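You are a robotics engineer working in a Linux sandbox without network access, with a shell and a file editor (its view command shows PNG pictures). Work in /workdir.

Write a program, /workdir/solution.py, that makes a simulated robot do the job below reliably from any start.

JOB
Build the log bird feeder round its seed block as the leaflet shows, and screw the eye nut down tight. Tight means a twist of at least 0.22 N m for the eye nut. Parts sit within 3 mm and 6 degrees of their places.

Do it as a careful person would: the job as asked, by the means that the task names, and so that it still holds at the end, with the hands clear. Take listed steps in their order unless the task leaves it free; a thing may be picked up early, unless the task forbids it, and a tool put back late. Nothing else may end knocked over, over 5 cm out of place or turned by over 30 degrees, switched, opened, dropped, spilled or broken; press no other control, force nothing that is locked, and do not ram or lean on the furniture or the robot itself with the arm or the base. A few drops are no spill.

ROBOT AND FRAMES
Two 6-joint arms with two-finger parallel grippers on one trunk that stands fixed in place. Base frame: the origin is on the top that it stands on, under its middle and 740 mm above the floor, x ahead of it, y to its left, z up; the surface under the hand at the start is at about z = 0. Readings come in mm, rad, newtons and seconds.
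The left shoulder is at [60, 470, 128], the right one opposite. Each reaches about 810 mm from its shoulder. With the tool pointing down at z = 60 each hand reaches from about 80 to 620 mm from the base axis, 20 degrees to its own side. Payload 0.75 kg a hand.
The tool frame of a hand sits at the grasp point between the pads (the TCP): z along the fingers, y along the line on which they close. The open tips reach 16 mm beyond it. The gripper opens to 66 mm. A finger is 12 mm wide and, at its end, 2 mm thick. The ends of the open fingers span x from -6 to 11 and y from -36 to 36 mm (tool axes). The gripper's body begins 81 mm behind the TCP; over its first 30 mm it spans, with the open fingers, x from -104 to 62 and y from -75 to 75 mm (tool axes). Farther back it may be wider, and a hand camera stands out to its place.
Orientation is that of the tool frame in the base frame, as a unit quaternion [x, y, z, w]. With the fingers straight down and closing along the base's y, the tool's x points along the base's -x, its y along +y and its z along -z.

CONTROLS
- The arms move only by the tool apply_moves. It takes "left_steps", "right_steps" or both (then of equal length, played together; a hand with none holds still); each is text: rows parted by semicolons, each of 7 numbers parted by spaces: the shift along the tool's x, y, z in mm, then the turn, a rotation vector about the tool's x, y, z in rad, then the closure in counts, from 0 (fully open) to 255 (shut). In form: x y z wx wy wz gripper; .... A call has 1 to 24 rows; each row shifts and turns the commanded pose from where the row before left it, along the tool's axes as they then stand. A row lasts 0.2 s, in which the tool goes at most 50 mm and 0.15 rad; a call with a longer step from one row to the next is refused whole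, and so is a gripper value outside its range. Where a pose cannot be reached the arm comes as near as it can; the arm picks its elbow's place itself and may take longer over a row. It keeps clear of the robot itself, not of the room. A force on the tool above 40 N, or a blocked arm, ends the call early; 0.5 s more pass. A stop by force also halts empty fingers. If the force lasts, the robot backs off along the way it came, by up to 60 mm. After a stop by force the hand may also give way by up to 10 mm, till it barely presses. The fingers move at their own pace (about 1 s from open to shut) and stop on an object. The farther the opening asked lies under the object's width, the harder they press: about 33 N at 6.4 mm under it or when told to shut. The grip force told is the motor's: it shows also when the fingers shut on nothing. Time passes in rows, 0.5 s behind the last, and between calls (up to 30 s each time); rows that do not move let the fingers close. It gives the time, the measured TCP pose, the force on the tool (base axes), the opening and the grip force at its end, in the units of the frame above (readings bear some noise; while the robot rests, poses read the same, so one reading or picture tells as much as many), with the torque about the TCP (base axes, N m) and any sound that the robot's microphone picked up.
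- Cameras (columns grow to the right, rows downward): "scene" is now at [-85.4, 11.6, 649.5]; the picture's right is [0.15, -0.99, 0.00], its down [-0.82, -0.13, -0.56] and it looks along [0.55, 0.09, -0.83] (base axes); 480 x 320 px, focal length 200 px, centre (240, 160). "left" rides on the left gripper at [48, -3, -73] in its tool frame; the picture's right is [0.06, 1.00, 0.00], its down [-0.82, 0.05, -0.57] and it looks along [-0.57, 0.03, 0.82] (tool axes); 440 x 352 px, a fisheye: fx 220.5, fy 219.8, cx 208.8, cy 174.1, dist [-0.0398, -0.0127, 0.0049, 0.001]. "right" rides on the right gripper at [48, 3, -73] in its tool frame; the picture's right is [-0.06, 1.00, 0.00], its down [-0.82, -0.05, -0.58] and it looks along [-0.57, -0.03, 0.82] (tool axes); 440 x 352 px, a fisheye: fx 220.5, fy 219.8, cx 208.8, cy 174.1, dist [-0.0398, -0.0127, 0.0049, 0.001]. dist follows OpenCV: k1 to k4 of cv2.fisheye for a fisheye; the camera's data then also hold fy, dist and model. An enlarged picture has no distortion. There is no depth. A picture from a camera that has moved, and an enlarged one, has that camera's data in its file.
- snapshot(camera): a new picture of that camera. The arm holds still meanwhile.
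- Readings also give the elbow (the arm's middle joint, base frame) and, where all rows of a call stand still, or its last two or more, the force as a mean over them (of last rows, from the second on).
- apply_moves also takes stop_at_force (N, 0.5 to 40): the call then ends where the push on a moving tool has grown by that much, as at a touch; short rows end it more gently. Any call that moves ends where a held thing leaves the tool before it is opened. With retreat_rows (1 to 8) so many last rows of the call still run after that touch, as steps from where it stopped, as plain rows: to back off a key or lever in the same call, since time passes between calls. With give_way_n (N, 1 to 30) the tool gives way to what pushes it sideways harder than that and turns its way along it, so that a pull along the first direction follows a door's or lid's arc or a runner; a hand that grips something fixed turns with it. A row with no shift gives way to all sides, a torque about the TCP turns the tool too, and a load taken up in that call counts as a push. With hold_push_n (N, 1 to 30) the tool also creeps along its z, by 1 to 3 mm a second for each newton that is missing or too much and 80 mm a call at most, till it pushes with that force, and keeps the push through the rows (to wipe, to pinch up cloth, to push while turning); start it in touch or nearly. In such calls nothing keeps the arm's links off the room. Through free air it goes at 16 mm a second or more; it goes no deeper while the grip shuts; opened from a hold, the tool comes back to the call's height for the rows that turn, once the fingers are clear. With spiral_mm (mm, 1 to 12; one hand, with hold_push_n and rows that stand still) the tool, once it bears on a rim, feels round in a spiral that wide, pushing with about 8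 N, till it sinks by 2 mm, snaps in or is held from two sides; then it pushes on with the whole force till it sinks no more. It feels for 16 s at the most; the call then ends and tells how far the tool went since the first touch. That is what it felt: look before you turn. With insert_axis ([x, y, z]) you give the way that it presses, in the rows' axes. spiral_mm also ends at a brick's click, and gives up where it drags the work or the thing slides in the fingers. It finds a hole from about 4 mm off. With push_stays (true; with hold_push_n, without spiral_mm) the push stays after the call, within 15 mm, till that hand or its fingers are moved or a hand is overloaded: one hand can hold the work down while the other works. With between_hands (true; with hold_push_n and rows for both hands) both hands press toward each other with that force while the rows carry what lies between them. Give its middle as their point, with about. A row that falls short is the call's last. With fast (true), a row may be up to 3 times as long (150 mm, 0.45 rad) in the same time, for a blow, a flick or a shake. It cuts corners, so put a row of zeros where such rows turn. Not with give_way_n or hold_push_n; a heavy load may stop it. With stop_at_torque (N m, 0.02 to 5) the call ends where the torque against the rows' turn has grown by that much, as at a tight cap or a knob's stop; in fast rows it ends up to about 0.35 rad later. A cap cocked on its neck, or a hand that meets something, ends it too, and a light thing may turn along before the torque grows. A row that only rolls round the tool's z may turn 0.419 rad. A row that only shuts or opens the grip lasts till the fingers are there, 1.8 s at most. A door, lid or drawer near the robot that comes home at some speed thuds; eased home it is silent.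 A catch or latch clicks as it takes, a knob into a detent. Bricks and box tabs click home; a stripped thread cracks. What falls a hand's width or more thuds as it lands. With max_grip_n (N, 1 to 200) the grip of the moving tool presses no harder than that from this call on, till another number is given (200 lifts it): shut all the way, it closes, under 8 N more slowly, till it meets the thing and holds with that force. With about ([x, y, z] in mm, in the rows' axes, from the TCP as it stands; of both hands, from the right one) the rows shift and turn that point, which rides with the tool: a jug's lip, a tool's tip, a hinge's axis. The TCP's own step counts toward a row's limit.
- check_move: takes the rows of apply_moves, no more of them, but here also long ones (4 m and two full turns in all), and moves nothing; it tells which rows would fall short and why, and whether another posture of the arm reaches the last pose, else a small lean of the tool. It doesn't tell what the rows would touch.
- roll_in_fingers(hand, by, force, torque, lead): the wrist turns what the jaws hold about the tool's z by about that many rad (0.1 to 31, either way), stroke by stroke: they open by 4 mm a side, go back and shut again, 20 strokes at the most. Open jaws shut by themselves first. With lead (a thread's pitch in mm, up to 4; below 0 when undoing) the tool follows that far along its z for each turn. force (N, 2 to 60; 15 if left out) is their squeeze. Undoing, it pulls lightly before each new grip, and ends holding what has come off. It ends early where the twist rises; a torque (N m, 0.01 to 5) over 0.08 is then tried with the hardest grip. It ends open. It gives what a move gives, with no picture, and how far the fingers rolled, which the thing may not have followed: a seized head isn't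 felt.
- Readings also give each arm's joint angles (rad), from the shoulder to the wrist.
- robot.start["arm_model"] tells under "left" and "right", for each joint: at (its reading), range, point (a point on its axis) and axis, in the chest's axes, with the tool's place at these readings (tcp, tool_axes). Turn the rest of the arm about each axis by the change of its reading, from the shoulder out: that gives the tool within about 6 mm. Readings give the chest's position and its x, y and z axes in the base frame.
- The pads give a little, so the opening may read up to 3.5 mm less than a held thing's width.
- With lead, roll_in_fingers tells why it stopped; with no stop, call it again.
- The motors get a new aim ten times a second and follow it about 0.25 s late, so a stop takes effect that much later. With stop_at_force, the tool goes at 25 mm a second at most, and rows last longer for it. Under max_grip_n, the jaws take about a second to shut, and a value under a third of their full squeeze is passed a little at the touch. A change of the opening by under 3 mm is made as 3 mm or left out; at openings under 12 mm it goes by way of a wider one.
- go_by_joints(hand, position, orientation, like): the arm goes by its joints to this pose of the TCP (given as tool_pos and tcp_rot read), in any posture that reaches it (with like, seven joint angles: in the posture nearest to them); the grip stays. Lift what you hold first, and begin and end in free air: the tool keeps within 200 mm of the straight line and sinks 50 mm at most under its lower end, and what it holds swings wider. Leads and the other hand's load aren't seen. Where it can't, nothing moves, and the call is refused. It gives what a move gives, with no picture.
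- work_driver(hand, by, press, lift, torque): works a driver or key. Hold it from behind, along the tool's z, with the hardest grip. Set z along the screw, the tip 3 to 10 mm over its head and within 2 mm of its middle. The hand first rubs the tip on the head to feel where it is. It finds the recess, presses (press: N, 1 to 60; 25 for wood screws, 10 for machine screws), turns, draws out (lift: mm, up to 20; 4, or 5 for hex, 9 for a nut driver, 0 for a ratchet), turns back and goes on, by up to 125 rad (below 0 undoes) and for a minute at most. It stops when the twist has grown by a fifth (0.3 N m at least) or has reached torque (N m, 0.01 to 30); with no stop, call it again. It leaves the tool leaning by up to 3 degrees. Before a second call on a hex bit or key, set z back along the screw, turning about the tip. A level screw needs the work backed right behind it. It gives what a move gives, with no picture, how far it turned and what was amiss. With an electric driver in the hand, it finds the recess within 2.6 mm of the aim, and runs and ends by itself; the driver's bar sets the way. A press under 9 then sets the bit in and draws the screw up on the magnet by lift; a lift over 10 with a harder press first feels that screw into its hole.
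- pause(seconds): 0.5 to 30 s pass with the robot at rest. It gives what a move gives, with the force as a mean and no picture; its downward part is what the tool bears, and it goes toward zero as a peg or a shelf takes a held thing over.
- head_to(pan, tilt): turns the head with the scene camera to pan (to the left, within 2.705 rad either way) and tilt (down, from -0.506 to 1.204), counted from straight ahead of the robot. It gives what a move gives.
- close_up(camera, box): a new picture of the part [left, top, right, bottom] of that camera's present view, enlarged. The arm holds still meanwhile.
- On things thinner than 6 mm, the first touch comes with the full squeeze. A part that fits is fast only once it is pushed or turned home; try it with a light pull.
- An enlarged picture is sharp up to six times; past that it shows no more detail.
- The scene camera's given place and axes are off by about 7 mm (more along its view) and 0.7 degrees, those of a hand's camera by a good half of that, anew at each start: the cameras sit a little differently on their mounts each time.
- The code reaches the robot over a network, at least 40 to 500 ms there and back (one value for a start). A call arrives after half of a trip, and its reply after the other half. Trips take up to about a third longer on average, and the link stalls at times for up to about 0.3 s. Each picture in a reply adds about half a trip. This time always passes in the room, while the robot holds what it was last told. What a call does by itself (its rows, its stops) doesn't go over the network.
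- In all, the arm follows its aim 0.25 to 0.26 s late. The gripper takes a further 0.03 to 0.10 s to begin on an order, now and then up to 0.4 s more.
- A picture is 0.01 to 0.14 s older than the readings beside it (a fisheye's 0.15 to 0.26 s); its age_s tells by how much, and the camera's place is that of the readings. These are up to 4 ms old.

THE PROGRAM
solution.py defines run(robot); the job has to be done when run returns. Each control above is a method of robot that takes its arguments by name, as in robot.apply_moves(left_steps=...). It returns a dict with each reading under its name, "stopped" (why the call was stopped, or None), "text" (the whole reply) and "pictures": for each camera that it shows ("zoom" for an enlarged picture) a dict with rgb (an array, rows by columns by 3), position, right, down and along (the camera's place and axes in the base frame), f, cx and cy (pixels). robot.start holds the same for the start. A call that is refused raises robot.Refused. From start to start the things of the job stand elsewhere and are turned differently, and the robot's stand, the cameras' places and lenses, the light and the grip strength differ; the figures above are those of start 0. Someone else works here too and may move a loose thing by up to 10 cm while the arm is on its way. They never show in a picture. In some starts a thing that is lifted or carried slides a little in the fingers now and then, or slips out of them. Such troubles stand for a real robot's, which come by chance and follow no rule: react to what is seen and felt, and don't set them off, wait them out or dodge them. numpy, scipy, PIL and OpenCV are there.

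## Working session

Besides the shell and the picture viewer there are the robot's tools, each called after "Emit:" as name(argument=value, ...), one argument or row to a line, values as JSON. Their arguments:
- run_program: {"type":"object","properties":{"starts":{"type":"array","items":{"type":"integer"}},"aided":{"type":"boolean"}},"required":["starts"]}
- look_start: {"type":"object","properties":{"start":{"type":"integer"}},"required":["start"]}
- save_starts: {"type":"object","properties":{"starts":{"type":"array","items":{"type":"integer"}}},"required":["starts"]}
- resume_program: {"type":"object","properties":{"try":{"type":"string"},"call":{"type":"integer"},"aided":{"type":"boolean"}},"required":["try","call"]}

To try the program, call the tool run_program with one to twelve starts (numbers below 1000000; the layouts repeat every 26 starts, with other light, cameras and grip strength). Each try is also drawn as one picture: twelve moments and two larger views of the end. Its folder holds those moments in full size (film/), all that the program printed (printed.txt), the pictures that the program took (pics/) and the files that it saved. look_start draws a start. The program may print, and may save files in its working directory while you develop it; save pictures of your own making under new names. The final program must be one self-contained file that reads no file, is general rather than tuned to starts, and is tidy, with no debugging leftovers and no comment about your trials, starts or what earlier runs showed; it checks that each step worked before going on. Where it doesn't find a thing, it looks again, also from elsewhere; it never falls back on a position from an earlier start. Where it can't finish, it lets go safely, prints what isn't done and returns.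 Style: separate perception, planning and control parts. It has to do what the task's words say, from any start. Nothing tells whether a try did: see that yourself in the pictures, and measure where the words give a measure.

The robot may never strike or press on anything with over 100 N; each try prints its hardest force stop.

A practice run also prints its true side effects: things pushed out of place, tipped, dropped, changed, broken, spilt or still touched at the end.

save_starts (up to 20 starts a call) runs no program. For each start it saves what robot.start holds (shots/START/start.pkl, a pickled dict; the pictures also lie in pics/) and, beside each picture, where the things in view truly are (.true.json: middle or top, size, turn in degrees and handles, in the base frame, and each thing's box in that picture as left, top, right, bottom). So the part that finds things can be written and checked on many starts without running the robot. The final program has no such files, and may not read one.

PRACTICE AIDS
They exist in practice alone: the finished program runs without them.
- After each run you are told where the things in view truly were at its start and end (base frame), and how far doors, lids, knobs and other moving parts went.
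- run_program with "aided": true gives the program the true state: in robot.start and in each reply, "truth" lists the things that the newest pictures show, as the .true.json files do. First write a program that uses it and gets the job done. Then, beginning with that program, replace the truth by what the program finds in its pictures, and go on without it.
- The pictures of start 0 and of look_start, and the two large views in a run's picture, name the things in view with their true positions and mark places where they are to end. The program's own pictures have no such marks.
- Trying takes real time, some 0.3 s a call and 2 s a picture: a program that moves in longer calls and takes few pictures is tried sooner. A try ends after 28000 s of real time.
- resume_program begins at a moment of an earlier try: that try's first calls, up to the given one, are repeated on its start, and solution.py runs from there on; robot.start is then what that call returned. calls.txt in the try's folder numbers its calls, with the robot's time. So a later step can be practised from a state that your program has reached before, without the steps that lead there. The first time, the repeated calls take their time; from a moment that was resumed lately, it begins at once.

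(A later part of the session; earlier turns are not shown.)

```bash
cd /workdir && cat src/b_shapes.py src/b_tkinds.py
```

```text
# ======================================================================================
# The shapes of the parts
# ======================================================================================

WOOD, BOARD, RED, COPPER, SEED, ROOFING, STEEL, TRAY, MAT, PAPER, BLACK, ANY = range(12)

# Measures in mm, each in its part's own frame. R: radius; BORE: radius of a hole; HALF: half a length.
LOG_R, LOG_HALF, NOTCH_AT, NOTCH_HALF, NOTCH_FLAT = 11.0, 67.4, 45.0, 10.5, 8.0
FLOOR_HALF, FLOOR_TOP, SILL_Z, ROD_R, ROD_TOP = 85.0, 14.0, 19.0, 2.9, 205.7
SEED_R, SEED_HALF, SEED_BORE = 27.0, 37.5, 4.4
GABLE_HALF_Y, GABLE_EAVE, GABLE_TOP = 6.0, 11.2, 50.0
RIDGE_HALF, RIDGE_HALF_Y, RIDGE_H, ROOF_BORE = 80.0, 11.0, 21.0, 4.4
ROOF_HALF, ROOF_HALF_Y, ROOF_START, ROOF_DROP, ROOF_THICK = 78.2, 88.0, 21.9, 72.0, 6.2
COLLAR_FOOT_R, COLLAR_TOP_R, COLLAR_H, COLLAR_BORE = 14.0, 11.0, 9.0, 3.75
BOSS_R, BOSS_H, RING_R, RING_WIRE_R, RING_Z = 9.0, 11.0, 13.3, 3.5, 26.0
TRAY_X, TRAY_Y, TRAY_FOOT, TRAY_TOP, RAIL_TOP, RAIL_HALF = 125.0, 150.0, 2.7, 10.7, 18.2, 9.5
TRAY_RAIL_X, TRAY_RAIL_Y, TRAY_RAIL_HALF = -45.0, -110.0, 38.0
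PEG_R, PEG_TOP, PEGS = 2.3, 17.5, ((88.0, -111.0), (88.0, -20.0), (88.0, 60.0))
RACK_X, RACK_Y, RACK_ROW, RACK_RAIL_X = 115.0, 150.0, 76.0, 105.5
RACK_SLOTS = np.array([shift(x, y, RAIL_TOP + NOTCH_FLAT) @ turn(Z, 90)
                       for x in range(-88, 89, 44) for y in (-RACK_ROW, RACK_ROW)])
LEAF_HALF, LEAF_BACK, LEAF_TOP, LEAF_THICK, LEAF_BASE, LEAF_RIB = 210.0, 137.0, 263.0, 4.0, 193.0, 125.0

# Cuts through a finger, from its tip back: z, least and greatest x, inner and outer y beyond the opening.
TIP_Z = 16.0
FINGER = ((TIP_Z, -1.7, 8.4, 0.0, 1.55), (-29.0, -17.4, 17.4, 4.35, 21.6), (-41.0, -22.0, 29.0, 5.3, 26.0),
          (-56.0, -25.0, 30.0, 6.5, 28.0), (-77.0, -17.0, 22.0, 6.5, 28.0))


def log_pieces(top_notches=True, lower=-np.inf):
    """Corner sets of a log along x, with a flat notch above and below near each end."""
    whole = circle(LOG_R)
    cut = []
    for a, b in zip(whole, np.roll(whole, -1, axis=0)):
        top = NOTCH_FLAT if top_notches else np.inf
        if -NOTCH_FLAT <= a[1] <= top:
            cut.append(a)
        for level in (-NOTCH_FLAT, top):
            if (a[1] - level) * (b[1] - level) < 0:
                cut.append(a + (b - a) * (level - a[1]) / (b[1] - a[1]))
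    inner, outer = NOTCH_AT - NOTCH_HALF, NOTCH_AT + NOTCH_HALF
    stops = [-LOG_HALF, -outer, -inner, inner, outer, LOG_HALF]
    pieces = [extrude(cut if k % 2 else whole, 0, stops[k], stops[k + 1]) for k in range(5)]
    for piece in pieces:
        piece[:, 2] = np.maximum(piece[:, 2], lower)
    return pieces


def log_shape():
    return Shape([Solid(p, WOOD) for p in log_pieces()])


def gable_shape():
    h = LOG_HALF
    board = extrude([(-h, 0), (h, 0), (h, GABLE_EAVE), (0, GABLE_TOP), (-h, GABLE_EAVE)],
                    1, -GABLE_HALF_Y, GABLE_HALF_Y)
    return Shape([Solid(p, WOOD) for p in log_pieces(top_notches=False)] + [Solid(board, RED)])


def floor_shape():
    h = FLOOR_HALF
    solids = [Solid(block((-h, -h, 0), (h, h, FLOOR_TOP)), BOARD),
              Solid(extrude(circle(ROD_R, 16), 2, FLOOR_TOP, ROD_TOP), STEEL)]
    for side in (-1, 1):
        solids += [Solid(p + (0, side * NOTCH_AT, SILL_Z), WOOD)
                   for p in log_pieces(lower=FLOOR_TOP - SILL_Z - 0.5)]
    return Shape(solids)


def seed_shape():
    h = SEED_HALF
    return Shape([Solid(extrude(circle(SEED_R, 48), 2, -h, h), SEED)],
                 rim_marks(SEED_BORE, h, 1) + rim_marks(SEED_BORE, -h, -1))


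def roof_shape():
    """The ridge runs along x; the origin is the middle of the hole in its top face."""
    solids = [Solid(block((-RIDGE_HALF, -RIDGE_HALF_Y, -RIDGE_H), (RIDGE_HALF, RIDGE_HALF_Y, 0)), WOOD)]
    inner = np.array([RIDGE_HALF_Y, -ROOF_START])
    slope = unit(np.array([ROOF_HALF_Y, -ROOF_DROP + 0.87 * ROOF_THICK]) - inner)
    down = np.array([slope[1], -slope[0]]) * ROOF_THICK
    outer = inner + slope * (ROOF_HALF_Y - inner[0]) / slope[0]
    for side in (-1, 1):
        section = np.array([inner, outer, outer + down, inner + down]) * (side, 1)
        solids.append(Solid(extrude(section, 0, -ROOF_HALF, ROOF_HALF), ROOFING))
    return Shape(solids, rim_marks(ROOF_BORE, 0, 1))


def collar_shape():
    """The origin is the middle of the wide face."""
    cone = np.vstack([np.insert(circle(COLLAR_FOOT_R), 2, 0, axis=1),
                      np.insert(circle(COLLAR_TOP_R), 2, COLLAR_H, axis=1)])
    return Shape([Solid(cone, COPPER)],
                 rim_marks(COLLAR_BORE, COLLAR_H, 1) + rim_marks(COLLAR_BORE, 0, -1), step=2.0)


def nut_shape():
    """The origin is the mouth of the thread; the ring stands in the x-z plane."""
    solids = [Solid(extrude(circle(BOSS_R), 2, 0, BOSS_H), STEEL)]
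    tube = np.insert(circle(RING_WIRE_R, 16), 2, 0, axis=1) + (RING_R, 0, 0)
    cuts = [carry(shift(z=RING_Z) @ turn(Y, a), tube) for a in np.linspace(0, 360, 25)]
    solids += [Solid(np.vstack(pair), STEEL) for pair in zip(cuts, cuts[1:])]
    return Shape(solids, rim_marks(ROD_R, 0, -1), step=2.0)


def rack_shape(loaded=False):
    solids = [Solid(block((-RACK_X, -RACK_Y, TRAY_FOOT), (RACK_X, RACK_Y, TRAY_TOP)), TRAY)]
    for y in (a + b * NOTCH_AT for a in (-RACK_ROW, RACK_ROW) for b in (-1, 1)):
        solids.append(Solid(block((-RACK_RAIL_X, y - RAIL_HALF, TRAY_TOP),
                                  (RACK_RAIL_X, y + RAIL_HALF, RAIL_TOP)), TRAY))
    log = extrude(circle(LOG_R, 16), 0, -LOG_HALF, LOG_HALF)
    solids += [Solid(carry(slot, log), WOOD) for slot in RACK_SLOTS if loaded]
    return Shape(solids, step=4.0)


def tray_shape():
    solids = [Solid(block((-TRAY_X, -TRAY_Y, TRAY_FOOT), (TRAY_X, TRAY_Y, TRAY_TOP)), TRAY)]
    y, h = TRAY_RAIL_Y, TRAY_RAIL_HALF
    for x in (TRAY_RAIL_X + b * NOTCH_AT for b in (-1, 1)):
        solids.append(Solid(block((x - RAIL_HALF, y - h, TRAY_TOP), (x + RAIL_HALF, y + h, RAIL_TOP)), TRAY))
    solids += [Solid(extrude(circle(PEG_R, 12) + peg, 2, TRAY_TOP, PEG_TOP), TRAY) for peg in PEGS]
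    return Shape(solids, step=4.0)


def leaflet_shape():
    """The sheet leans back from its foot line, which runs along y through the origin."""
    section = [(0, 0), (-LEAF_THICK, 0), (-LEAF_BACK, LEAF_TOP), (-LEAF_BACK - LEAF_THICK, LEAF_TOP - 1)]
    rib = [(-LEAF_THICK, 0), (10 - LEAF_BASE, 0), np.multiply(section[-1], 0.85)]
    pieces = [extrude(section, 1, -LEAF_HALF, LEAF_HALF),
              block((-LEAF_BASE, -LEAF_HALF, 0), (-LEAF_THICK, LEAF_HALF, 2))]
    pieces += [extrude(rib, 1, side * LEAF_RIB - 2, side * LEAF_RIB + 2) for side in (-1, 1)]
    return Shape([Solid(piece, PAPER) for piece in pieces], step=6.0)


def finger_sections(side):
    return [block((a, inner, z), (b, outer, z)) * (1, side, 1) for z, a, b, inner, outer in FINGER]


def fingertip_shape(side):
    return Shape([Solid(np.vstack(finger_sections(side)[:2]), BLACK)], step=2.0, creases=False)


def finger_root_shape(side):
    sections = finger_sections(side)
    return Shape([Solid(np.vstack(pair), BLACK) for pair in zip(sections[1:], sections[2:])], step=6.0)


def palm_shape():
    boxes = [((-17, -76, -102), (23, 76, -77)), ((-35, -30, -142), (20, 30, -98)),
             ((-108, -24, -142), (-34, 24, -95)), ((-35, -35, -215), (35, 35, -140)),
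             ((20, -9, -97), (62, 9, -74))]
    return Shape([Solid(block(*b), BLACK) for b in boxes], step=8.0)


def limb_shape():
    """The upper arm or the forearm, along z from the joint that carries it."""
    return Shape([Solid(extrude(circle(42, 8), 2, -20, 320), BLACK)], step=12.0)


# ======================================================================================
# The kinds of parts: where they belong, how they can lie, and how they can be held
# ======================================================================================

TIPS = {side: fingertip_shape(side) for side in (-1, 1)}
ROOTS = {side: finger_root_shape(side) for side in (-1, 1)}
PALM, LIMB = palm_shape(), limb_shape()
PAD_X = 3.3
FULL_OPENING = 66.0


def grasp(point, pitch, flip, depth, yaw=0.0, roll=0.0):
    """A tool pose that closes along y on a point, leaning toward +x by pitch.

    The fingertips reach depth beyond the point. With flip 0 the camera is on the upper side.
    """
    return (shift(*point) @ turn(Z, yaw) @ turn(X, roll) @ turn(Y, 180 + pitch) @ turn(Z, flip)
            @ shift(x=-PAD_X, z=depth - TIP_Z))


class Kind:
    """What all parts of one kind share.

    count: how many there are; rests: the ways it can lie, and wobble: by how many degrees they
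    may be off; alike: the turns that leave it looking the same; seated: those that its seat
    allows; grasps: rows of tool pose, width between the fingers and cost; squeeze: the grip force;
    mouth: the height at which the rod enters it; drop: from how high over its place it is let go;
    looks: the shape that it is recognised by; mix_ups: the turns that are hard to tell from afar;
    bar: the share of its outline that a picture has to bear out where it is expected.
    """

    def __init__(self, name, shape, count=1, rests=(), wobble=0.05, alike=(np.eye(4),), seated=None,
                 grasps=(), squeeze=20.0, mouth=None, drop=0.0, looks=None, mix_ups=(), bar=0.45):
        self.name, self.shape, self.count, self.wobble, self.squeeze = name, shape, count, wobble, squeeze
        self.mouth, self.drop, self.looks, self.mix_ups, self.bar = mouth, drop, looks or shape, mix_ups, bar
        self.rests = np.array([shift(z=-carry(rest, shape.corners)[:, 2].min()) @ rest for rest in rests] or [np.eye(4)])
        self.alike = np.array(alike)
        self.lyings = (self.rests[:, None] @ self.alike).reshape(-1, 4, 4)
        self.seated = self.alike if seated is None else np.array(seated)
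        self.tools, self.widths, self.costs = (np.array([row[k] for row in grasps]) for k in range(3))
        self.centre, self.size = (shape.low + shape.high) / 2, np.max(shape.high - shape.low)
        self.dots = shape.dots(np.clip(self.size / 14, 4, 10))


def spins(count):
    return [turn(Z, 360 * k / count) for k in range(count)]


def either_way_up(turns):
    return turns + [t @ turn(X, 180) for t in turns]


def log_grasps():
    return [(grasp((along, 0, 0), pitch, flip, depth, roll=roll), 22.0,
             (along / 32) ** 2 + (roll / 25) ** 2 + (pitch / 50) ** 2 + (9 - depth) / 4)
            for along in (0, 12, 22, 30, 60) for pitch in (-30, -15, 0, 15, 25, 32, 39, 46, 54)
            for roll in (-50, -40, -30, -20, -10, 0, 10, 20, 30, 40, 50) for flip in (0, 180) for depth in (5, 8)]


def gable_grasps():
    by_faces = [(grasp((along, 0, 25 - 0.2 * along), pitch, flip, 7), 12.0, (along / 20) ** 2 + (pitch / 50) ** 2)
                for along in (0, 12, 24) for pitch in range(-60, 61, 6) for flip in (0, 180)]
    by_peak = [(grasp((0, 0, 19.5), pitch, flip, 3, roll=roll), 60.0, 4.0 + (pitch / 20) ** 2)
               for roll in (-90, -84, 84, 90) for pitch in range(-30, 31, 10) for flip in (0, 180)]
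    return by_faces + by_peak


def seed_grasps():
    return [(grasp((0, 0, height), pitch, flip, depth), 54.0, ((pitch - 60) / 30) ** 2 + (9 - depth) / 4 + height / 40)
            for height in (0, 12, 24) for pitch in range(42, 91, 6) for flip in (0, 180) for depth in (5, 9)]


def roof_grasps():
    return [(grasp((along, 0, -10), pitch, flip, 6), 22.0, (along / 25) ** 2 + (pitch / 60) ** 2)
            for along in (0, 12, 24, 40) for pitch in range(24, 85, 6) for flip in (0, 180)]


def collar_grasps():
    """By the rim, with the fingertips reaching past it."""
    from_above = [(shift(x=-2.5) @ grasp((0, 0, 5 * np.sin(pitch * DEG) - 3.5), pitch, flip, 0), 27.0, ((pitch - 30) / 20) ** 2)
                  for pitch in range(20, 56, 5) for flip in (0, 180)]
    from_below = [(grasp((0, 0, 2), pitch, flip, 2), 27.0, 3.0) for pitch in (150, 165, 180) for flip in (0, 180)]
    return from_above + from_below


def collar_pinches():
    """By the cone, where the collar stands on a flat top."""
    return np.array([shift(x=-4) @ grasp((0, 0, 5 * np.sin(pitch * DEG) + 3), pitch, flip, 0)
                     for pitch in range(10, 41, 5) for flip in (0, 180)])


def nut_grasps():
    by_boss = [(grasp((0, 0, 4.5), pitch, flip, depth, yaw=yaw), 18.0, 0.5 + (6 - depth) / 3 + (max(pitch - 85, 0) / 25) ** 2)
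               for yaw in (-90, 90) for pitch in range(70, 131, 6) for flip in (0, 180) for depth in (3, 6)]
    by_ring = [(grasp((0, 0, RING_Z), pitch, flip, depth), 7.0, ((pitch - 35) / 30) ** 2 + (10 - depth) / 8)
               for pitch in range(20, 71, 5) for flip in (0, 180) for depth in (0, 10)]
    return by_boss + by_ring


UPRIGHT = np.eye(4)
FLOOR = Kind('floor', floor_shape(), alike=spins(2))
RACK = Kind('log rack', rack_shape(), alike=spins(2), looks=rack_shape(loaded=True))
PARTS_TRAY = Kind('tray', tray_shape())
LEAFLET = Kind('leaflet', leaflet_shape())
SEED_BLOCK = Kind('seed block', seed_shape(), 1, [UPRIGHT, turn(X, 90)], 4.0, either_way_up(spins(36)),
                  grasps=seed_grasps(), squeeze=12.0, mouth=-SEED_HALF)
LOG = Kind('log', log_shape(), 10, [UPRIGHT], 3.0, either_way_up(spins(2)), grasps=log_grasps(),
           mix_ups=[turn(X, angle) for angle in range(15, 180, 15)])
GABLE = Kind('gable', gable_shape(), 2, [UPRIGHT, turn(X, 96)], 5.0, spins(2), grasps=gable_grasps())
ROOF = Kind('roof', roof_shape(), 1, [UPRIGHT], 5.0, spins(2), grasps=roof_grasps(), squeeze=30.0, mouth=-RIDGE_H)
COLLAR = Kind('collar', collar_shape(), 1, [UPRIGHT, turn(X, 180), turn(X, 108.4)], 4.0, spins(36), grasps=collar_grasps(),
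              squeeze=15.0, mouth=0.0, drop=8.0, mix_ups=[shift(z=COLLAR_H) @ turn(X, 180)])
NUT = Kind('eye nut', nut_shape(), 1, [UPRIGHT, turn(X, 100)], 10.0, spins(2), seated=spins(60), grasps=nut_grasps(),
           squeeze=30.0, mouth=0.0, bar=0.25)
KINDS = (LEAFLET, RACK, FLOOR, GABLE, ROOF, PARTS_TRAY, SEED_BLOCK, LOG, COLLAR, NUT)
FIXTURES = (LEAFLET, FLOOR, PARTS_TRAY, RACK)


def assembly():
    """The leaflet's steps: each a kind of part and its seats in the floor's frame."""
    steps = [(SEED_BLOCK, [shift(z=FLOOR_TOP + SEED_HALF + 1)])]
    for layer in range(1, 7):
        height = SILL_Z + 2 * NOTCH_FLAT * layer
        seats = [turn(Z, 90 * (layer % 2)) @ shift(0, side * NOTCH_AT, height) for side in (-1, 1)]
        steps.append((LOG if layer < 6 else GABLE, seats))
    ridge = height + GABLE_TOP + 23.0
    return steps + [(ROOF, [shift(z=ridge) @ turn(Z, 90)]), (COLLAR, [shift(z=ridge)]), (NUT, [shift(z=ROD_TOP)])]


STEPS = assembly()
NUT_DOWN = STEPS[-2][1][0][2, 3] + COLLAR_H
```

```bash
cd /workdir && cat src/j_hands.py src/k_job.py
```

```text
# ======================================================================================
# Control: handling the parts
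# ======================================================================================

HARDEST = 200.0
TIGHT = 0.3


class Hands:
    """What the hands do with the parts, each step guided and checked by looks or by feel."""

    def __init__(self, rig, world, eyes):
        self.rig, self.world, self.eyes = rig, world, eyes
        self.gauges = {arm: TwistGauge() for arm in rig.arms}
        self.random = np.random.default_rng(0)

    def obstacles(self):
        """The surroundings, and the parts that no hand holds."""
        held = [arm.held for arm in self.rig.arms]
        return [body for body in (self.world.room, *self.world.parts) if body not in held]

    def space(self, arm):
        other = self.rig.other(arm)
        return Space(self.obstacles() + other.bodies + [other.held] * bool(other.held))

    @staticmethod
    def rest_pose(arm):
        return tool_at((300, np.sign(arm.link.shoulder[1]) * 480, 290))

    def park(self, arm):
        if apart(arm.hand.pose, self.rest_pose(arm))[0] > 40:
            arm.travel(self.rest_pose(arm), self.space(arm))

    def back_off(self, arm):
        arm.glide(arm.hand.pose @ shift(z=-BACK_OFF))

    def withdraw(self, arm):
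        """Draw a hand straight out from among things: upward if it holds a part, else backward."""
        if arm.held and arm.held.kind is NUT and apart(arm.held.pose, self.world.floor.pose @ shift(z=ROD_TOP))[0] < 6:
            self.leave_if_caught(arm)
        space = self.space(arm)
        if not arm.held and arm.closure == SHUT:
            arm.spread(arm.opening + 12)
        for _ in range(10 if arm.held else 2):
            goal = shift(z=25) @ arm.hand.pose if arm.held else arm.hand.pose @ shift(z=-20)
            posture, cost = strain(arm.link, goal)
            now, then = clearance(arm.link, np.array([arm.joints, posture]), arm.opening, space, arm.load())
            if now > (6 if arm.held else 15) or then < min(now - 3, 0) or not np.isfinite(cost) or jumps([arm.joints, posture]):
                return
            arm.glide(goal, pace=8.0, free=False)

    def orient(self, arm):
        """Learn anew where a hand truly is, from an overview; take another one unless it shows things clearly."""
        side = np.sign(arm.link.shoulder[1])
        for x, y, lean, toward in ((400, 300, -10, -30), (430, 260, 0, -55), (380, 330, -15, -10), (400, 300, -10, -30)):
            arm.drift.forget()
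            arm.travel(tool_at((x, side * y, 230), lean, side * toward), self.space(arm))
            with contextlib.suppress(Trouble):
                if self.eyes.look(arm) > 0.68:
                    return

    def view(self, place, distance, part=None):
        """Bring an empty hand's camera so near to a place, where perhaps a part lies; return the arm."""
        blockers = [body for body in self.obstacles() if body is not part]
        plan = plan_view(self.rig.arms, place, distance, Space(self.obstacles()), blockers, self.random)
        if plan is None:
            return None
        arm, goal = plan
        self.park(self.rig.other(arm))
        arm.travel(goal, self.space(arm))
        arm.spread(FULL_OPENING)
        return arm

    def approach(self, arm, station, **sights):
        """Go to a station near things; where the hand's place there is in doubt, look from farther back first."""
        for back in (130.0, 70.0):
            doubt = arm.drift.doubt(arm.drift.posture(station))
            if np.sqrt(np.trace(doubt[:3, :3])) > back / 14:
                stops = [station @ shift(z=-back), shift(z=back / 2) @ station @ shift(z=-back / 2), shift(z=back) @ station]
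                costs = stance_costs(arm.link, np.array([stops]), arm.opening, self.space(arm))
                if np.isfinite(costs.min()):
                    arm.travel(stops[np.argmin(costs)], self.space(arm))
                    self.eyes.look(arm, **sights)
        arm.travel(station, self.space(arm))

    def close_on(self, grip, helper=None, sink=0.0, force=None):
        """Bring the fingers round a part, guided by the hand's camera, and close them."""
        arm, part, tool = grip.arm, grip.part, grip.tool
        part.sure = False
        arm.spread(grip.width + (10 if helper else 12))
        self.approach(arm, part.pose @ tool @ shift(z=-BACK_OFF), helper=helper)
        for _ in range(3):
            close = (part.middle, 45.0) if part.kind in (COLLAR, NUT) else None
            if self.eyes.look(arm, part, close=close, helper=helper) < part.kind.bar:
                raise Trouble(f'the {part.kind.name} is not where it was')
            station = part.pose @ tool @ shift(z=-BACK_OFF)
            distance, angle = apart(station, arm.hand.pose)
            if distance < 7 and angle < 5:
                break
            arm.travel(station, self.space(arm))
        arm.glide(part.pose @ tool @ shift(z=-14), within=2.0)
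        arm.glide(part.pose @ tool, within=1.3)
        if sink:
            arm.glide(shift(z=-sink) @ part.pose @ tool, pace=4.0, free=False)
        arm.squeeze(force or part.kind.squeeze)
        if abs(arm.opening + 1.5 - grip.width) > 4:
            raise Trouble(f'the fingers have not closed on the {part.kind.name}')
        part.attach(arm.hand)
        arm.held, arm.width, part.sure = part, grip.width, True

    def take(self, grip):
        arm = grip.arm
        self.park(self.rig.other(arm))
        self.close_on(grip, sink=3.0 * (grip.part.kind is COLLAR and grip.part.pose[2, 2] > 0))
        arm.glide(shift(z=25) @ arm.hand.pose)
        self.withdraw(arm)

    def leave(self, arm, parent, local, room):
        """Let go of the held part, which then has this pose, opening by so much; and back off."""
        part = arm.held
        part.parent, part.local = parent, local
        arm.let_go(room)
        self.back_off(arm)
        return part

    def put_down(self, arm, place):
        """Lay the held part on a level top, in this pose."""
        place_in_air = shift(z=arm.held.kind.drop) @ place
        self.approach(arm, shift(z=25) @ place_in_air @ inverse(arm.held.local))
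        with contextlib.suppress(Trouble):
            self.eyes.look(arm)
        arm.glide(shift(z=-3) @ place_in_air @ inverse(arm.held.local), pace=5.0, free=False)
        arm.held.sure = False
        self.leave(arm, None, place, 10)

    def pinch(self, grip):
        """Lift the collar by its cone, which slides out of a firm grip; a light one holds it, if not every time."""
        arm, collar = grip.arm, grip.part
        for _ in range(8):
            self.close_on(grip, sink=4.0, force=4.0)
            stood = collar.pose
            with contextlib.suppress(Slip):
                arm.glide(shift(z=13) @ arm.hand.pose, pace=3.0, free=False)
                if arm.opening > 24:
                    return
                arm.glide(stood @ inverse(collar.local), pace=3.0, free=False)
            collar.parent, collar.local, arm.held = None, stood, None
        raise Trouble('the collar slides out of the fingers')

    def perch(self, collar):
        """Set the collar on a rail that is narrower than it, so that the fingers can reach past its rim."""
        plan = plan_perch(self.rig.arms, collar, rail_spots(self.world), Space(self.obstacles()))
        if plan is None:
            raise Trouble('there is no way to take the collar to a rail')
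        grip, place = plan
        arm = grip.arm
        self.park(self.rig.other(arm))
        self.pinch(grip)
        arm.travel(shift(z=13) @ place @ inverse(collar.local), self.space(arm), pace=12.0)
        rail = min(self.world.of(PARTS_TRAY, RACK), key=lambda part: apart(part.pose, place)[0])
        place = inverse(rail.pose) @ place
        self.eyes.look(arm, rail)
        arm.glide(shift(z=3) @ rail.pose @ place @ inverse(collar.local), pace=4.0, within=1.2)
        self.leave(arm, None, pose((*collar.position[:2], RAIL_TOP)), 12)

    def hand_over(self, giver, place, grip):
        """Hold the part at this place in the air, and have the other hand take it."""
        self.park(grip.arm)
        giver.travel(place @ inverse(giver.held.local), self.space(giver))
        self.eyes.look(giver)
        self.close_on(grip._replace(part=giver.held), giver)
        giver.let_go(10)
        self.back_off(giver)
        self.park(giver)

    def lose(self, arm):
        """Note that the held part has slipped: perhaps onto its seat, else to somewhere else."""
        part, arm.held, floor = arm.held, None, self.world.floor
        kind, seats = self.world.open_steps()[0]
        below = [seat for seat in seats if np.linalg.norm((part.pose - floor.pose @ seat)[:2, 3]) < 10]
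        if below and kind is part.kind:
            part.parent, part.local, part.sure = floor, below[0], False
        else:
            self.world.forget(part)

    def hover(self, arm, seat, height):
        return shift(z=height) @ self.world.floor.pose @ seat @ inverse(arm.held.local)

    def misfit(self, arm, seat, marks):
        """How far the marks of the held part are from their places."""
        return carry(arm.held.pose, marks) - carry(self.world.floor.pose @ seat, marks)

    def align(self, arm, seat, height, marks, within, **sights):
        """Look and correct, till the marks of the held part are within so many mm of straight above their places."""
        for _ in range(5):
            self.eyes.look(arm, **sights)
            error = self.misfit(arm, seat, marks)
            if np.linalg.norm(error[:, :2], axis=1).max() < within and np.abs(error[:, 2] - height).max() < 2.0:
                return
            arm.settle(self.hover(arm, seat, height), 0.7 * within, carry(arm.held.local, marks))

    def release(self, arm, seat, helper=None):
        """Leave the held part on its seat, and see whether it sits right."""
        arm.held.sure = False
        self.eyes.judge(helper or arm, self.leave(arm, self.world.floor, seat, 7))

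    def lay(self, arm, seat):
        """Lay the held log or gable into the notches and press it home. While it stays high, try again a little along it."""
        part, marks = arm.held, [(-NOTCH_AT, 0, 0), (NOTCH_AT, 0, 0)]
        self.approach(arm, self.hover(arm, seat, 25))
        self.eyes.look(arm)
        for along in (0.0, 0.0, 3.0, -3.0, 0.0):
            aim = seat @ shift(x=along)
            arm.glide(self.hover(arm, aim, 8))
            self.align(arm, aim, 8, marks, 1.2)
            arm.glide(self.hover(arm, aim, 0), pace=3.0, free=False)
            arm.press(10.0)
            home = self.misfit(arm, seat, marks)[:, 2].mean() < 1.2
            if home:
                break
        self.release(arm, seat)
        part.sure = part.sure and home

    def watch(self, arm, seat):
        """Bring the other hand's camera to where it sees the held part come down on its seat; return that arm or None."""
        helper, is_nut = self.rig.other(arm), arm.held.kind is NUT
        seated = [self.hover(arm, seat @ turn(Z, -angle), 0) for angle in np.linspace(0, FIRST_TURN, 3 if is_nut else 1)]
        stations = (arm.hand.pose, *seated, seated[-1] @ shift(z=-BACK_OFF))
        busy = [body for station in stations for body in arm.bodies_at(station, arm.opening)]
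        height, distance = (ROD_TOP + 3, 170.0) if is_nut else (130.0, 260.0)
        space, place = Space([*self.obstacles(), *busy, arm.held]), carry(self.world.floor.pose, height * Z)
        plan = plan_view([helper], place, distance, space, busy, self.random, 62.0, is_nut * unit(place - arm.camera.position))
        if plan:
            helper.travel(plan[1], self.space(helper))
            helper.spread(FULL_OPENING)
        return plan and helper

    def sight_rod(self, arm, above, rod, helper):
        """From beside a station above it, look past the held part at the tip of the rod."""
        aside = np.maximum(arm.camera.pose[:3, 1], (-1, -1, 0))
        stations = np.array([shift(*(aside * distance)) @ above for distance in (25, 15, 0)])
        arm.glide(stations[np.argmax(np.isfinite(stance_costs(arm.link, stations[None], arm.opening, self.space(arm))))])
        for _ in range(2):
            self.eyes.look(arm, self.world.floor, close=(rod - 5 * Z, 35.0), helper=helper)

    def entries(self, arm, seat, depth):
        """Set the held part's hole on the tip of the rod and lower it by about so much, again and again.

        Each time, this yields the sights that guide it: for the roof and the nut, the other hand
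        watches. After two misses the aim is varied in a widening spiral.
        """
        kind, floor = arm.held.kind, self.world.floor
        top, mouth, rod = entry_height(kind, seat), [kind.mouth * Z], carry(floor.pose, ROD_TOP * Z)
        self.approach(arm, self.hover(arm, seat, top + 15))
        helper = self.watch(arm, seat) if kind in (ROOF, NUT) else None
        self.eyes.look(arm, helper=helper, head=(rod - 90 * Z, 150.0))
        close = {ROOF: (rod - 80 * Z, 125.0), COLLAR: (rod, 40.0), NUT: (rod + 8 * Z, 40.0)}.get(kind)
        sights = dict(helper=helper, head=(rod - 20 * Z, 110.0), close=close)
        reach = rod - arm.link.shoulder
        lead = -3 * reach * (1, 1, 0) * reach[2] / (reach[:2] @ reach[:2])
        for attempt in range(8):
            if attempt and not np.isfinite(strain(arm.link, self.hover(arm, seat, top))[1]):
                break
            if kind in (COLLAR, NUT) and attempt % 3 == 0:
                self.sight_rod(arm, self.hover(arm, seat, top + 15), rod, helper)
            scatter = rotation(2.4 * attempt * Z)[0] * (attempt > 1) * (0.6 + 0.2 * attempt)
            aim = shift(*((lead + scatter) @ floor.pose[:3, :3])) @ seat
            arm.glide(self.hover(arm, aim, top + 3))
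            self.align(arm, aim, top + 3, mouth, 0.5, **sights)
            arm.dip(self.misfit(arm, seat, mouth)[0, 2] - top + depth + 3)
            yield sights
        raise Trouble(f'the {kind.name} does not go over the rod')

    def thread(self, arm, seat):
        """Lower the held part down the rod onto its seat."""
        kind, top = arm.held.kind, entry_height(arm.held.kind, seat)
        for sights in self.entries(arm, seat, 6.0):
            self.eyes.look(arm, **sights)
            error = self.misfit(arm, seat, [kind.mouth * Z])[0]
            if error[2] < top - 3 and np.linalg.norm(error[:2]) < 5:
                break
            arm.dip(error[2] - top - 5)
        for height in np.linspace(top, 12, int(top / 50) + 1)[1:]:
            arm.glide(self.hover(arm, seat, height), pace=10.0, free=False)
            self.eyes.look(arm)
        arm.glide(self.hover(arm, seat, kind.drop), pace=4.0, free=False)
        self.release(arm, seat, sights['helper'])

    def start_nut(self, arm, seat):
        """Set the nut on the rod and give it its first turn, till the thread has caught."""
        for _ in self.entries(arm, seat, 2.0):
            start, axis = self.hover(arm, seat, -5), self.world.floor.pose
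            span = free_turn(arm.link, start, axis, FIRST_TURN, 2 * FIRST_TURN, self.space(arm))
            arm.trace(clockwise(start, axis, np.linspace(0, span, 30)), free=False)
            if self.leave_if_caught(arm):
                return

    def leave_if_caught(self, arm):
        """Pull lightly at the held nut, and leave it on the rod if it does not come up; tell whether it is left."""
        height = arm.held.position[2]
        arm.dip(-14.0)
        if arm.held.position[2] < height + 4.5:
            arm.dip(0.0)
            self.leave_nut(arm, ROD_TOP - 2)
        return not arm.held

    def leave_nut(self, arm, height):
        floor = self.world.floor
        angle = heading((inverse(floor.pose) @ arm.held.pose)[:3, 0])
        self.leave(arm, floor, shift(z=height) @ turn(Z, angle), 15)

    def stroke(self, nut):
        """Turn the nut on by one hand's stroke, bearing down so that the feeder stays; tell whether it is tight."""
        plan = plan_stroke(self.rig.arms, nut, Space([body for body in self.obstacles() if body is not nut]))
        if plan is None:
            raise Trouble('no hand reaches the eye nut')
        grip, span = plan
        arm, gauge = grip.arm, self.gauges[grip.arm]
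        self.park(self.rig.other(arm))
        self.close_on(grip, force=HARDEST)
        start, axis, height = arm.hand.pose, pose(nut.position), (inverse(self.world.floor.pose) @ nut.pose)[2, 3]
        span, angle, twists = free_turn(arm.link, start, axis, 9, span, self.space(arm)), 0.0, [0.0, 0.0]
        try:
            while angle < span and min(twists[-2:]) < TIGHT:
                loaded = twists[-1] > TIGHT / 2
                step = (span - angle) / np.ceil((span - angle) / (12 if loaded else 26))
                arm.bear_down(30.0 if loaded else 20.0)
                arm.trace(clockwise(start, axis, angle + np.linspace(0, step, 8)[1:]), pace=30.0, free=False)
                angle = round(angle + step, 3)
                twists.append(gauge.twist(arm.hand.pose, arm.torque))
            arm.bear_down(0.0)
        finally:
            self.leave_nut(arm, height - angle / 360)
        return min(twists[-2:]) >= TIGHT


# ======================================================================================
# The job
# ======================================================================================

class Job:
    """Works through the leaflet's steps by what is known of the world, and recovers from troubles."""

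    TRIES, STROKES = 12, 70

    def __init__(self, robot):
        self.rig, self.world = Rig(robot), World()
        self.eyes = Eyes(self.rig, self.world)
        self.hands = Hands(self.rig, self.world, self.eyes)
        self.tries, self.relaid = collections.Counter(), collections.Counter()
        self.upset, self.tight_strokes = False, 0

    def stage(self):
        """How many seats are still empty."""
        return sum(len(seats) for _, seats in self.world.open_steps())

    def holder(self):
        return next((arm for arm in self.rig.arms if arm.held), None)

    def done(self):
        """The nut is tight down on the collar; if it stands higher, it has to feel tight twice."""
        if self.stage() or not self.tight_strokes:
            return False
        return self.tight_strokes > 1 or self.world.of(NUT)[0].local[2, 3] < NUT_DOWN + 3

    def work(self):
        while not self.done() and self.tries[self.stage()] < (self.TRIES if self.stage() else self.STROKES):
            self.tries[self.stage()] += 1
            self.attempt(self.advance)

    def attempt(self, action, *arguments):
        """Do something; a trouble is told and noted, for the next round to deal with."""
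        try:
            action(*arguments)
        except (Trouble, ValueError) as trouble:
            print(f'Trouble: {trouble}')
            self.upset = True
            if isinstance(trouble, Slip) and trouble.arm.held:
                self.hands.lose(trouble.arm)

    def advance(self):
        """Put the next part in its place, or give the nut a stroke."""
        world = self.world
        if world.floor is None:
            self.begin()
        if self.upset:
            self.recover()
        if world.stale:
            self.survey()
        for arm in self.rig.arms:
            if arm.drift.lost:
                self.hands.orient(arm)
        while not self.holder() and not all(part.sure for part in world.feeder()):
            self.check(next(part for part in world.feeder() if not part.sure))
        if not self.stage():
            self.tight_strokes = self.tight_strokes + 1 if self.hands.stroke(world.of(NUT)[0]) else 0
            return
        kind, seats = world.open_steps()[0]
        if self.holder() and (self.holder().held.kind is not kind or self.tries[self.stage()] % 3 == 0):
            self.set_aside(self.holder())
        seat = max(seats, key=lambda seat: self.planner(kind, seat).hardness) if len(seats) > 1 else seats[0]
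        self.deliver(self.holder() or self.fetch(kind, seat), seat)

    def begin(self):
        """Raise both hands out of the head camera's view, set up the cameras and find the parts."""
        for arm in self.rig.arms:
            if not arm.aim_known:
                arm.follow((arm.joints - 0.22 * np.eye(6)[1])[None], free=False)
                arm.renew_aim(self.hands.rest_pose(arm))
            self.eyes.calibrate_hand(arm)
        self.eyes.first_survey()

    def recover(self):
        """Get the hands clear. What they may have disturbed has to be looked at again."""
        world = self.world
        if not self.holder() and any(np.linalg.norm((arm.hand.position - world.floor.position)[:2]) < 150 for arm in self.rig.arms):
            world.doubt_top()
        self.upset, world.stale = False, True
        for arm in sorted(self.rig.arms, key=lambda arm: bool(arm.held)):
            self.hands.withdraw(arm)

    def survey(self):
        for arm in sorted(self.rig.arms, key=lambda arm: bool(arm.held)):
            self.hands.park(arm)
        self.eyes.survey()

    def check(self, part):
        """Look at a part of the feeder from a few sides. If it lies askew it is laid again; if it has gone it is sought."""
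        findings = []
        while len(findings) < 3 and not part.sure:
            arm = self.hands.view(part.middle, near(part.kind), part)
            findings.append(self.eyes.judge(arm, part) if arm else Finding(0.4, 0.0, part.local))
        if part.sure:
            return
        findings = sorted((each for each in findings if each.share >= min(part.kind.bar + 0.08, 0.4)), key=lambda each: each.askew)
        if not findings:
            self.world.forget(part)
            self.world.doubt_top()
        elif findings[len(findings) // 2].askew > 1 and self.relaid[self.stage()] < 3:
            self.relaid[self.stage()] += 1
            part.parent, part.local = None, self.world.floor.pose @ findings[len(findings) // 2].local
        part.sure = True

    def locate(self, kind):
        """Look about till a loose part of this kind is known, and all such have been seen well."""
        world, places, surveyed = self.world, search_places(self.world, kind), False
        for _ in range(30):
            doubtful = [part for part in world.loose(kind) if not part.sure]
            if doubtful:
                self.explore(kind, doubtful[0].middle, near(kind), doubtful[0])
            elif world.loose(kind):
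                return
            elif not surveyed:
                self.survey()
                surveyed = True
            elif places:
                self.explore(kind, places.pop(0), 210.0)
        raise Trouble(f'no {kind.name} is to be found')

    def explore(self, kind, place, distance, part=None):
        arm = self.hands.view(place, distance, part)
        if arm:
            self.eyes.explore(arm, kind, place)
        elif part:
            self.world.forget(part)

    def planner(self, kind, seat):
        retry = max(self.tries[self.stage()] - 1, 0)
        return Planner(self.rig.arms, self.hands.obstacles(), kind, self.world.floor.pose @ seat, retry)

    def fetch(self, kind, seat):
        """Take up a part for this seat, first one that lies on the feeder; return the arm."""
        world = self.world
        self.locate(kind)
        parts = [part for part in world.loose(kind) if np.linalg.norm((part.middle - world.floor.position)[:2]) < 80]
        parts = parts or world.loose(kind)
        if kind is COLLAR and parts[0].pose[2, 2] > 0.9 and parts[0].position[2] < RAIL_TOP - 3:
            self.hands.perch(parts[0])
        planner = self.planner(kind, seat)
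        grip = planner.taking(parts) or planner.lifting(parts)
        if grip is None:
            parts[0].sure = False
            if self.tries[self.stage()] > 1:
                self.make_room(parts[0])
            raise Trouble(f'no hand can take the {kind.name}')
        self.hands.take(grip)
        return grip.arm

    def make_room(self, part):
        """Move the nearest of the loose parts round this one to somewhere else."""
        def gap(other):
            return other.shape.distance(carry(inverse(other.pose) @ part.pose, part.kind.dots)).min()

        for other in sorted((other for other in self.world.loose() if other is not part and gap(other) < 80), key=gap):
            grip = self.planner(other.kind, inverse(self.world.floor.pose) @ other.pose).lifting([other])
            if grip:
                self.hands.take(grip)
                self.set_aside(grip.arm, avoid=[elbow_room(part)])
                return

    def deliver(self, arm, seat):
        """Seat the held part, handing it over first where that helps; if it cannot be seated as it is held, lay it down."""
        kind = arm.held.kind
        planner = self.planner(kind, seat)
        cost, place = planner.held_seating(arm)
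        if cost > planner.HAND_OVER + planner.hardness:
            meeting = planner.meeting(arm, inverse(arm.held.local)[None], np.array([arm.width]), np.zeros(1))
            if meeting and meeting[2].cost < cost:
                self.hands.hand_over(arm, *meeting[1:])
                arm = meeting[2].arm
                cost, place = planner.held_seating(arm)
        if not np.isfinite(cost):
            self.set_aside(arm, planner)
            return
        self.hands.park(self.rig.other(arm))
        put = self.hands.start_nut if kind is NUT else self.hands.lay if kind.mouth is None else self.hands.thread
        put(arm, seat @ inverse(planner.seat) @ place)

    def set_aside(self, arm, planner=None, avoid=()):
        """Lay the held part down; given a planner, if possible so that there is a way from there to its seat."""
        kind = arm.held.kind
        for rests in (kind.lyings, hanging_poses(arm)):
            places = resting_places(arm, rests, self.world.table, [*self.hands.obstacles(), *avoid], self.hands.random)
            if len(places):
                break
        else:
            raise Trouble(f'there is no place to lay the {kind.name} down')
        self.hands.park(self.rig.other(arm))
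        useful = (place for place in places if planner and planner.taking([Part(kind, place)]))
        self.hands.put_down(arm, next(useful, places[0]))

    def finish(self):
        """Lay down what is still held, take the hands clear and tell how things stand."""
        for arm in self.rig.arms if self.world.floor else ():
            self.attempt(self.hands.withdraw, arm)
            for _ in range(3):
                if arm.held:
                    self.attempt(self.set_aside, arm)
            self.attempt(self.hands.park, arm)
        lacking = [f'{len(seats)} x {kind.name}' for kind, seats in self.world.open_steps()]
        if lacking:
            print('Not done. Still to be put in place: ' + ', '.join(lacking) + '; then the eye nut has to be tightened.')
        else:
            print('The feeder is built and the eye nut is tight.' if self.done() else 'Not done: the eye nut is not tight.')


def run(robot):
    job = Job(robot)
    try:
        job.work()
    finally:
        job.finish()
```

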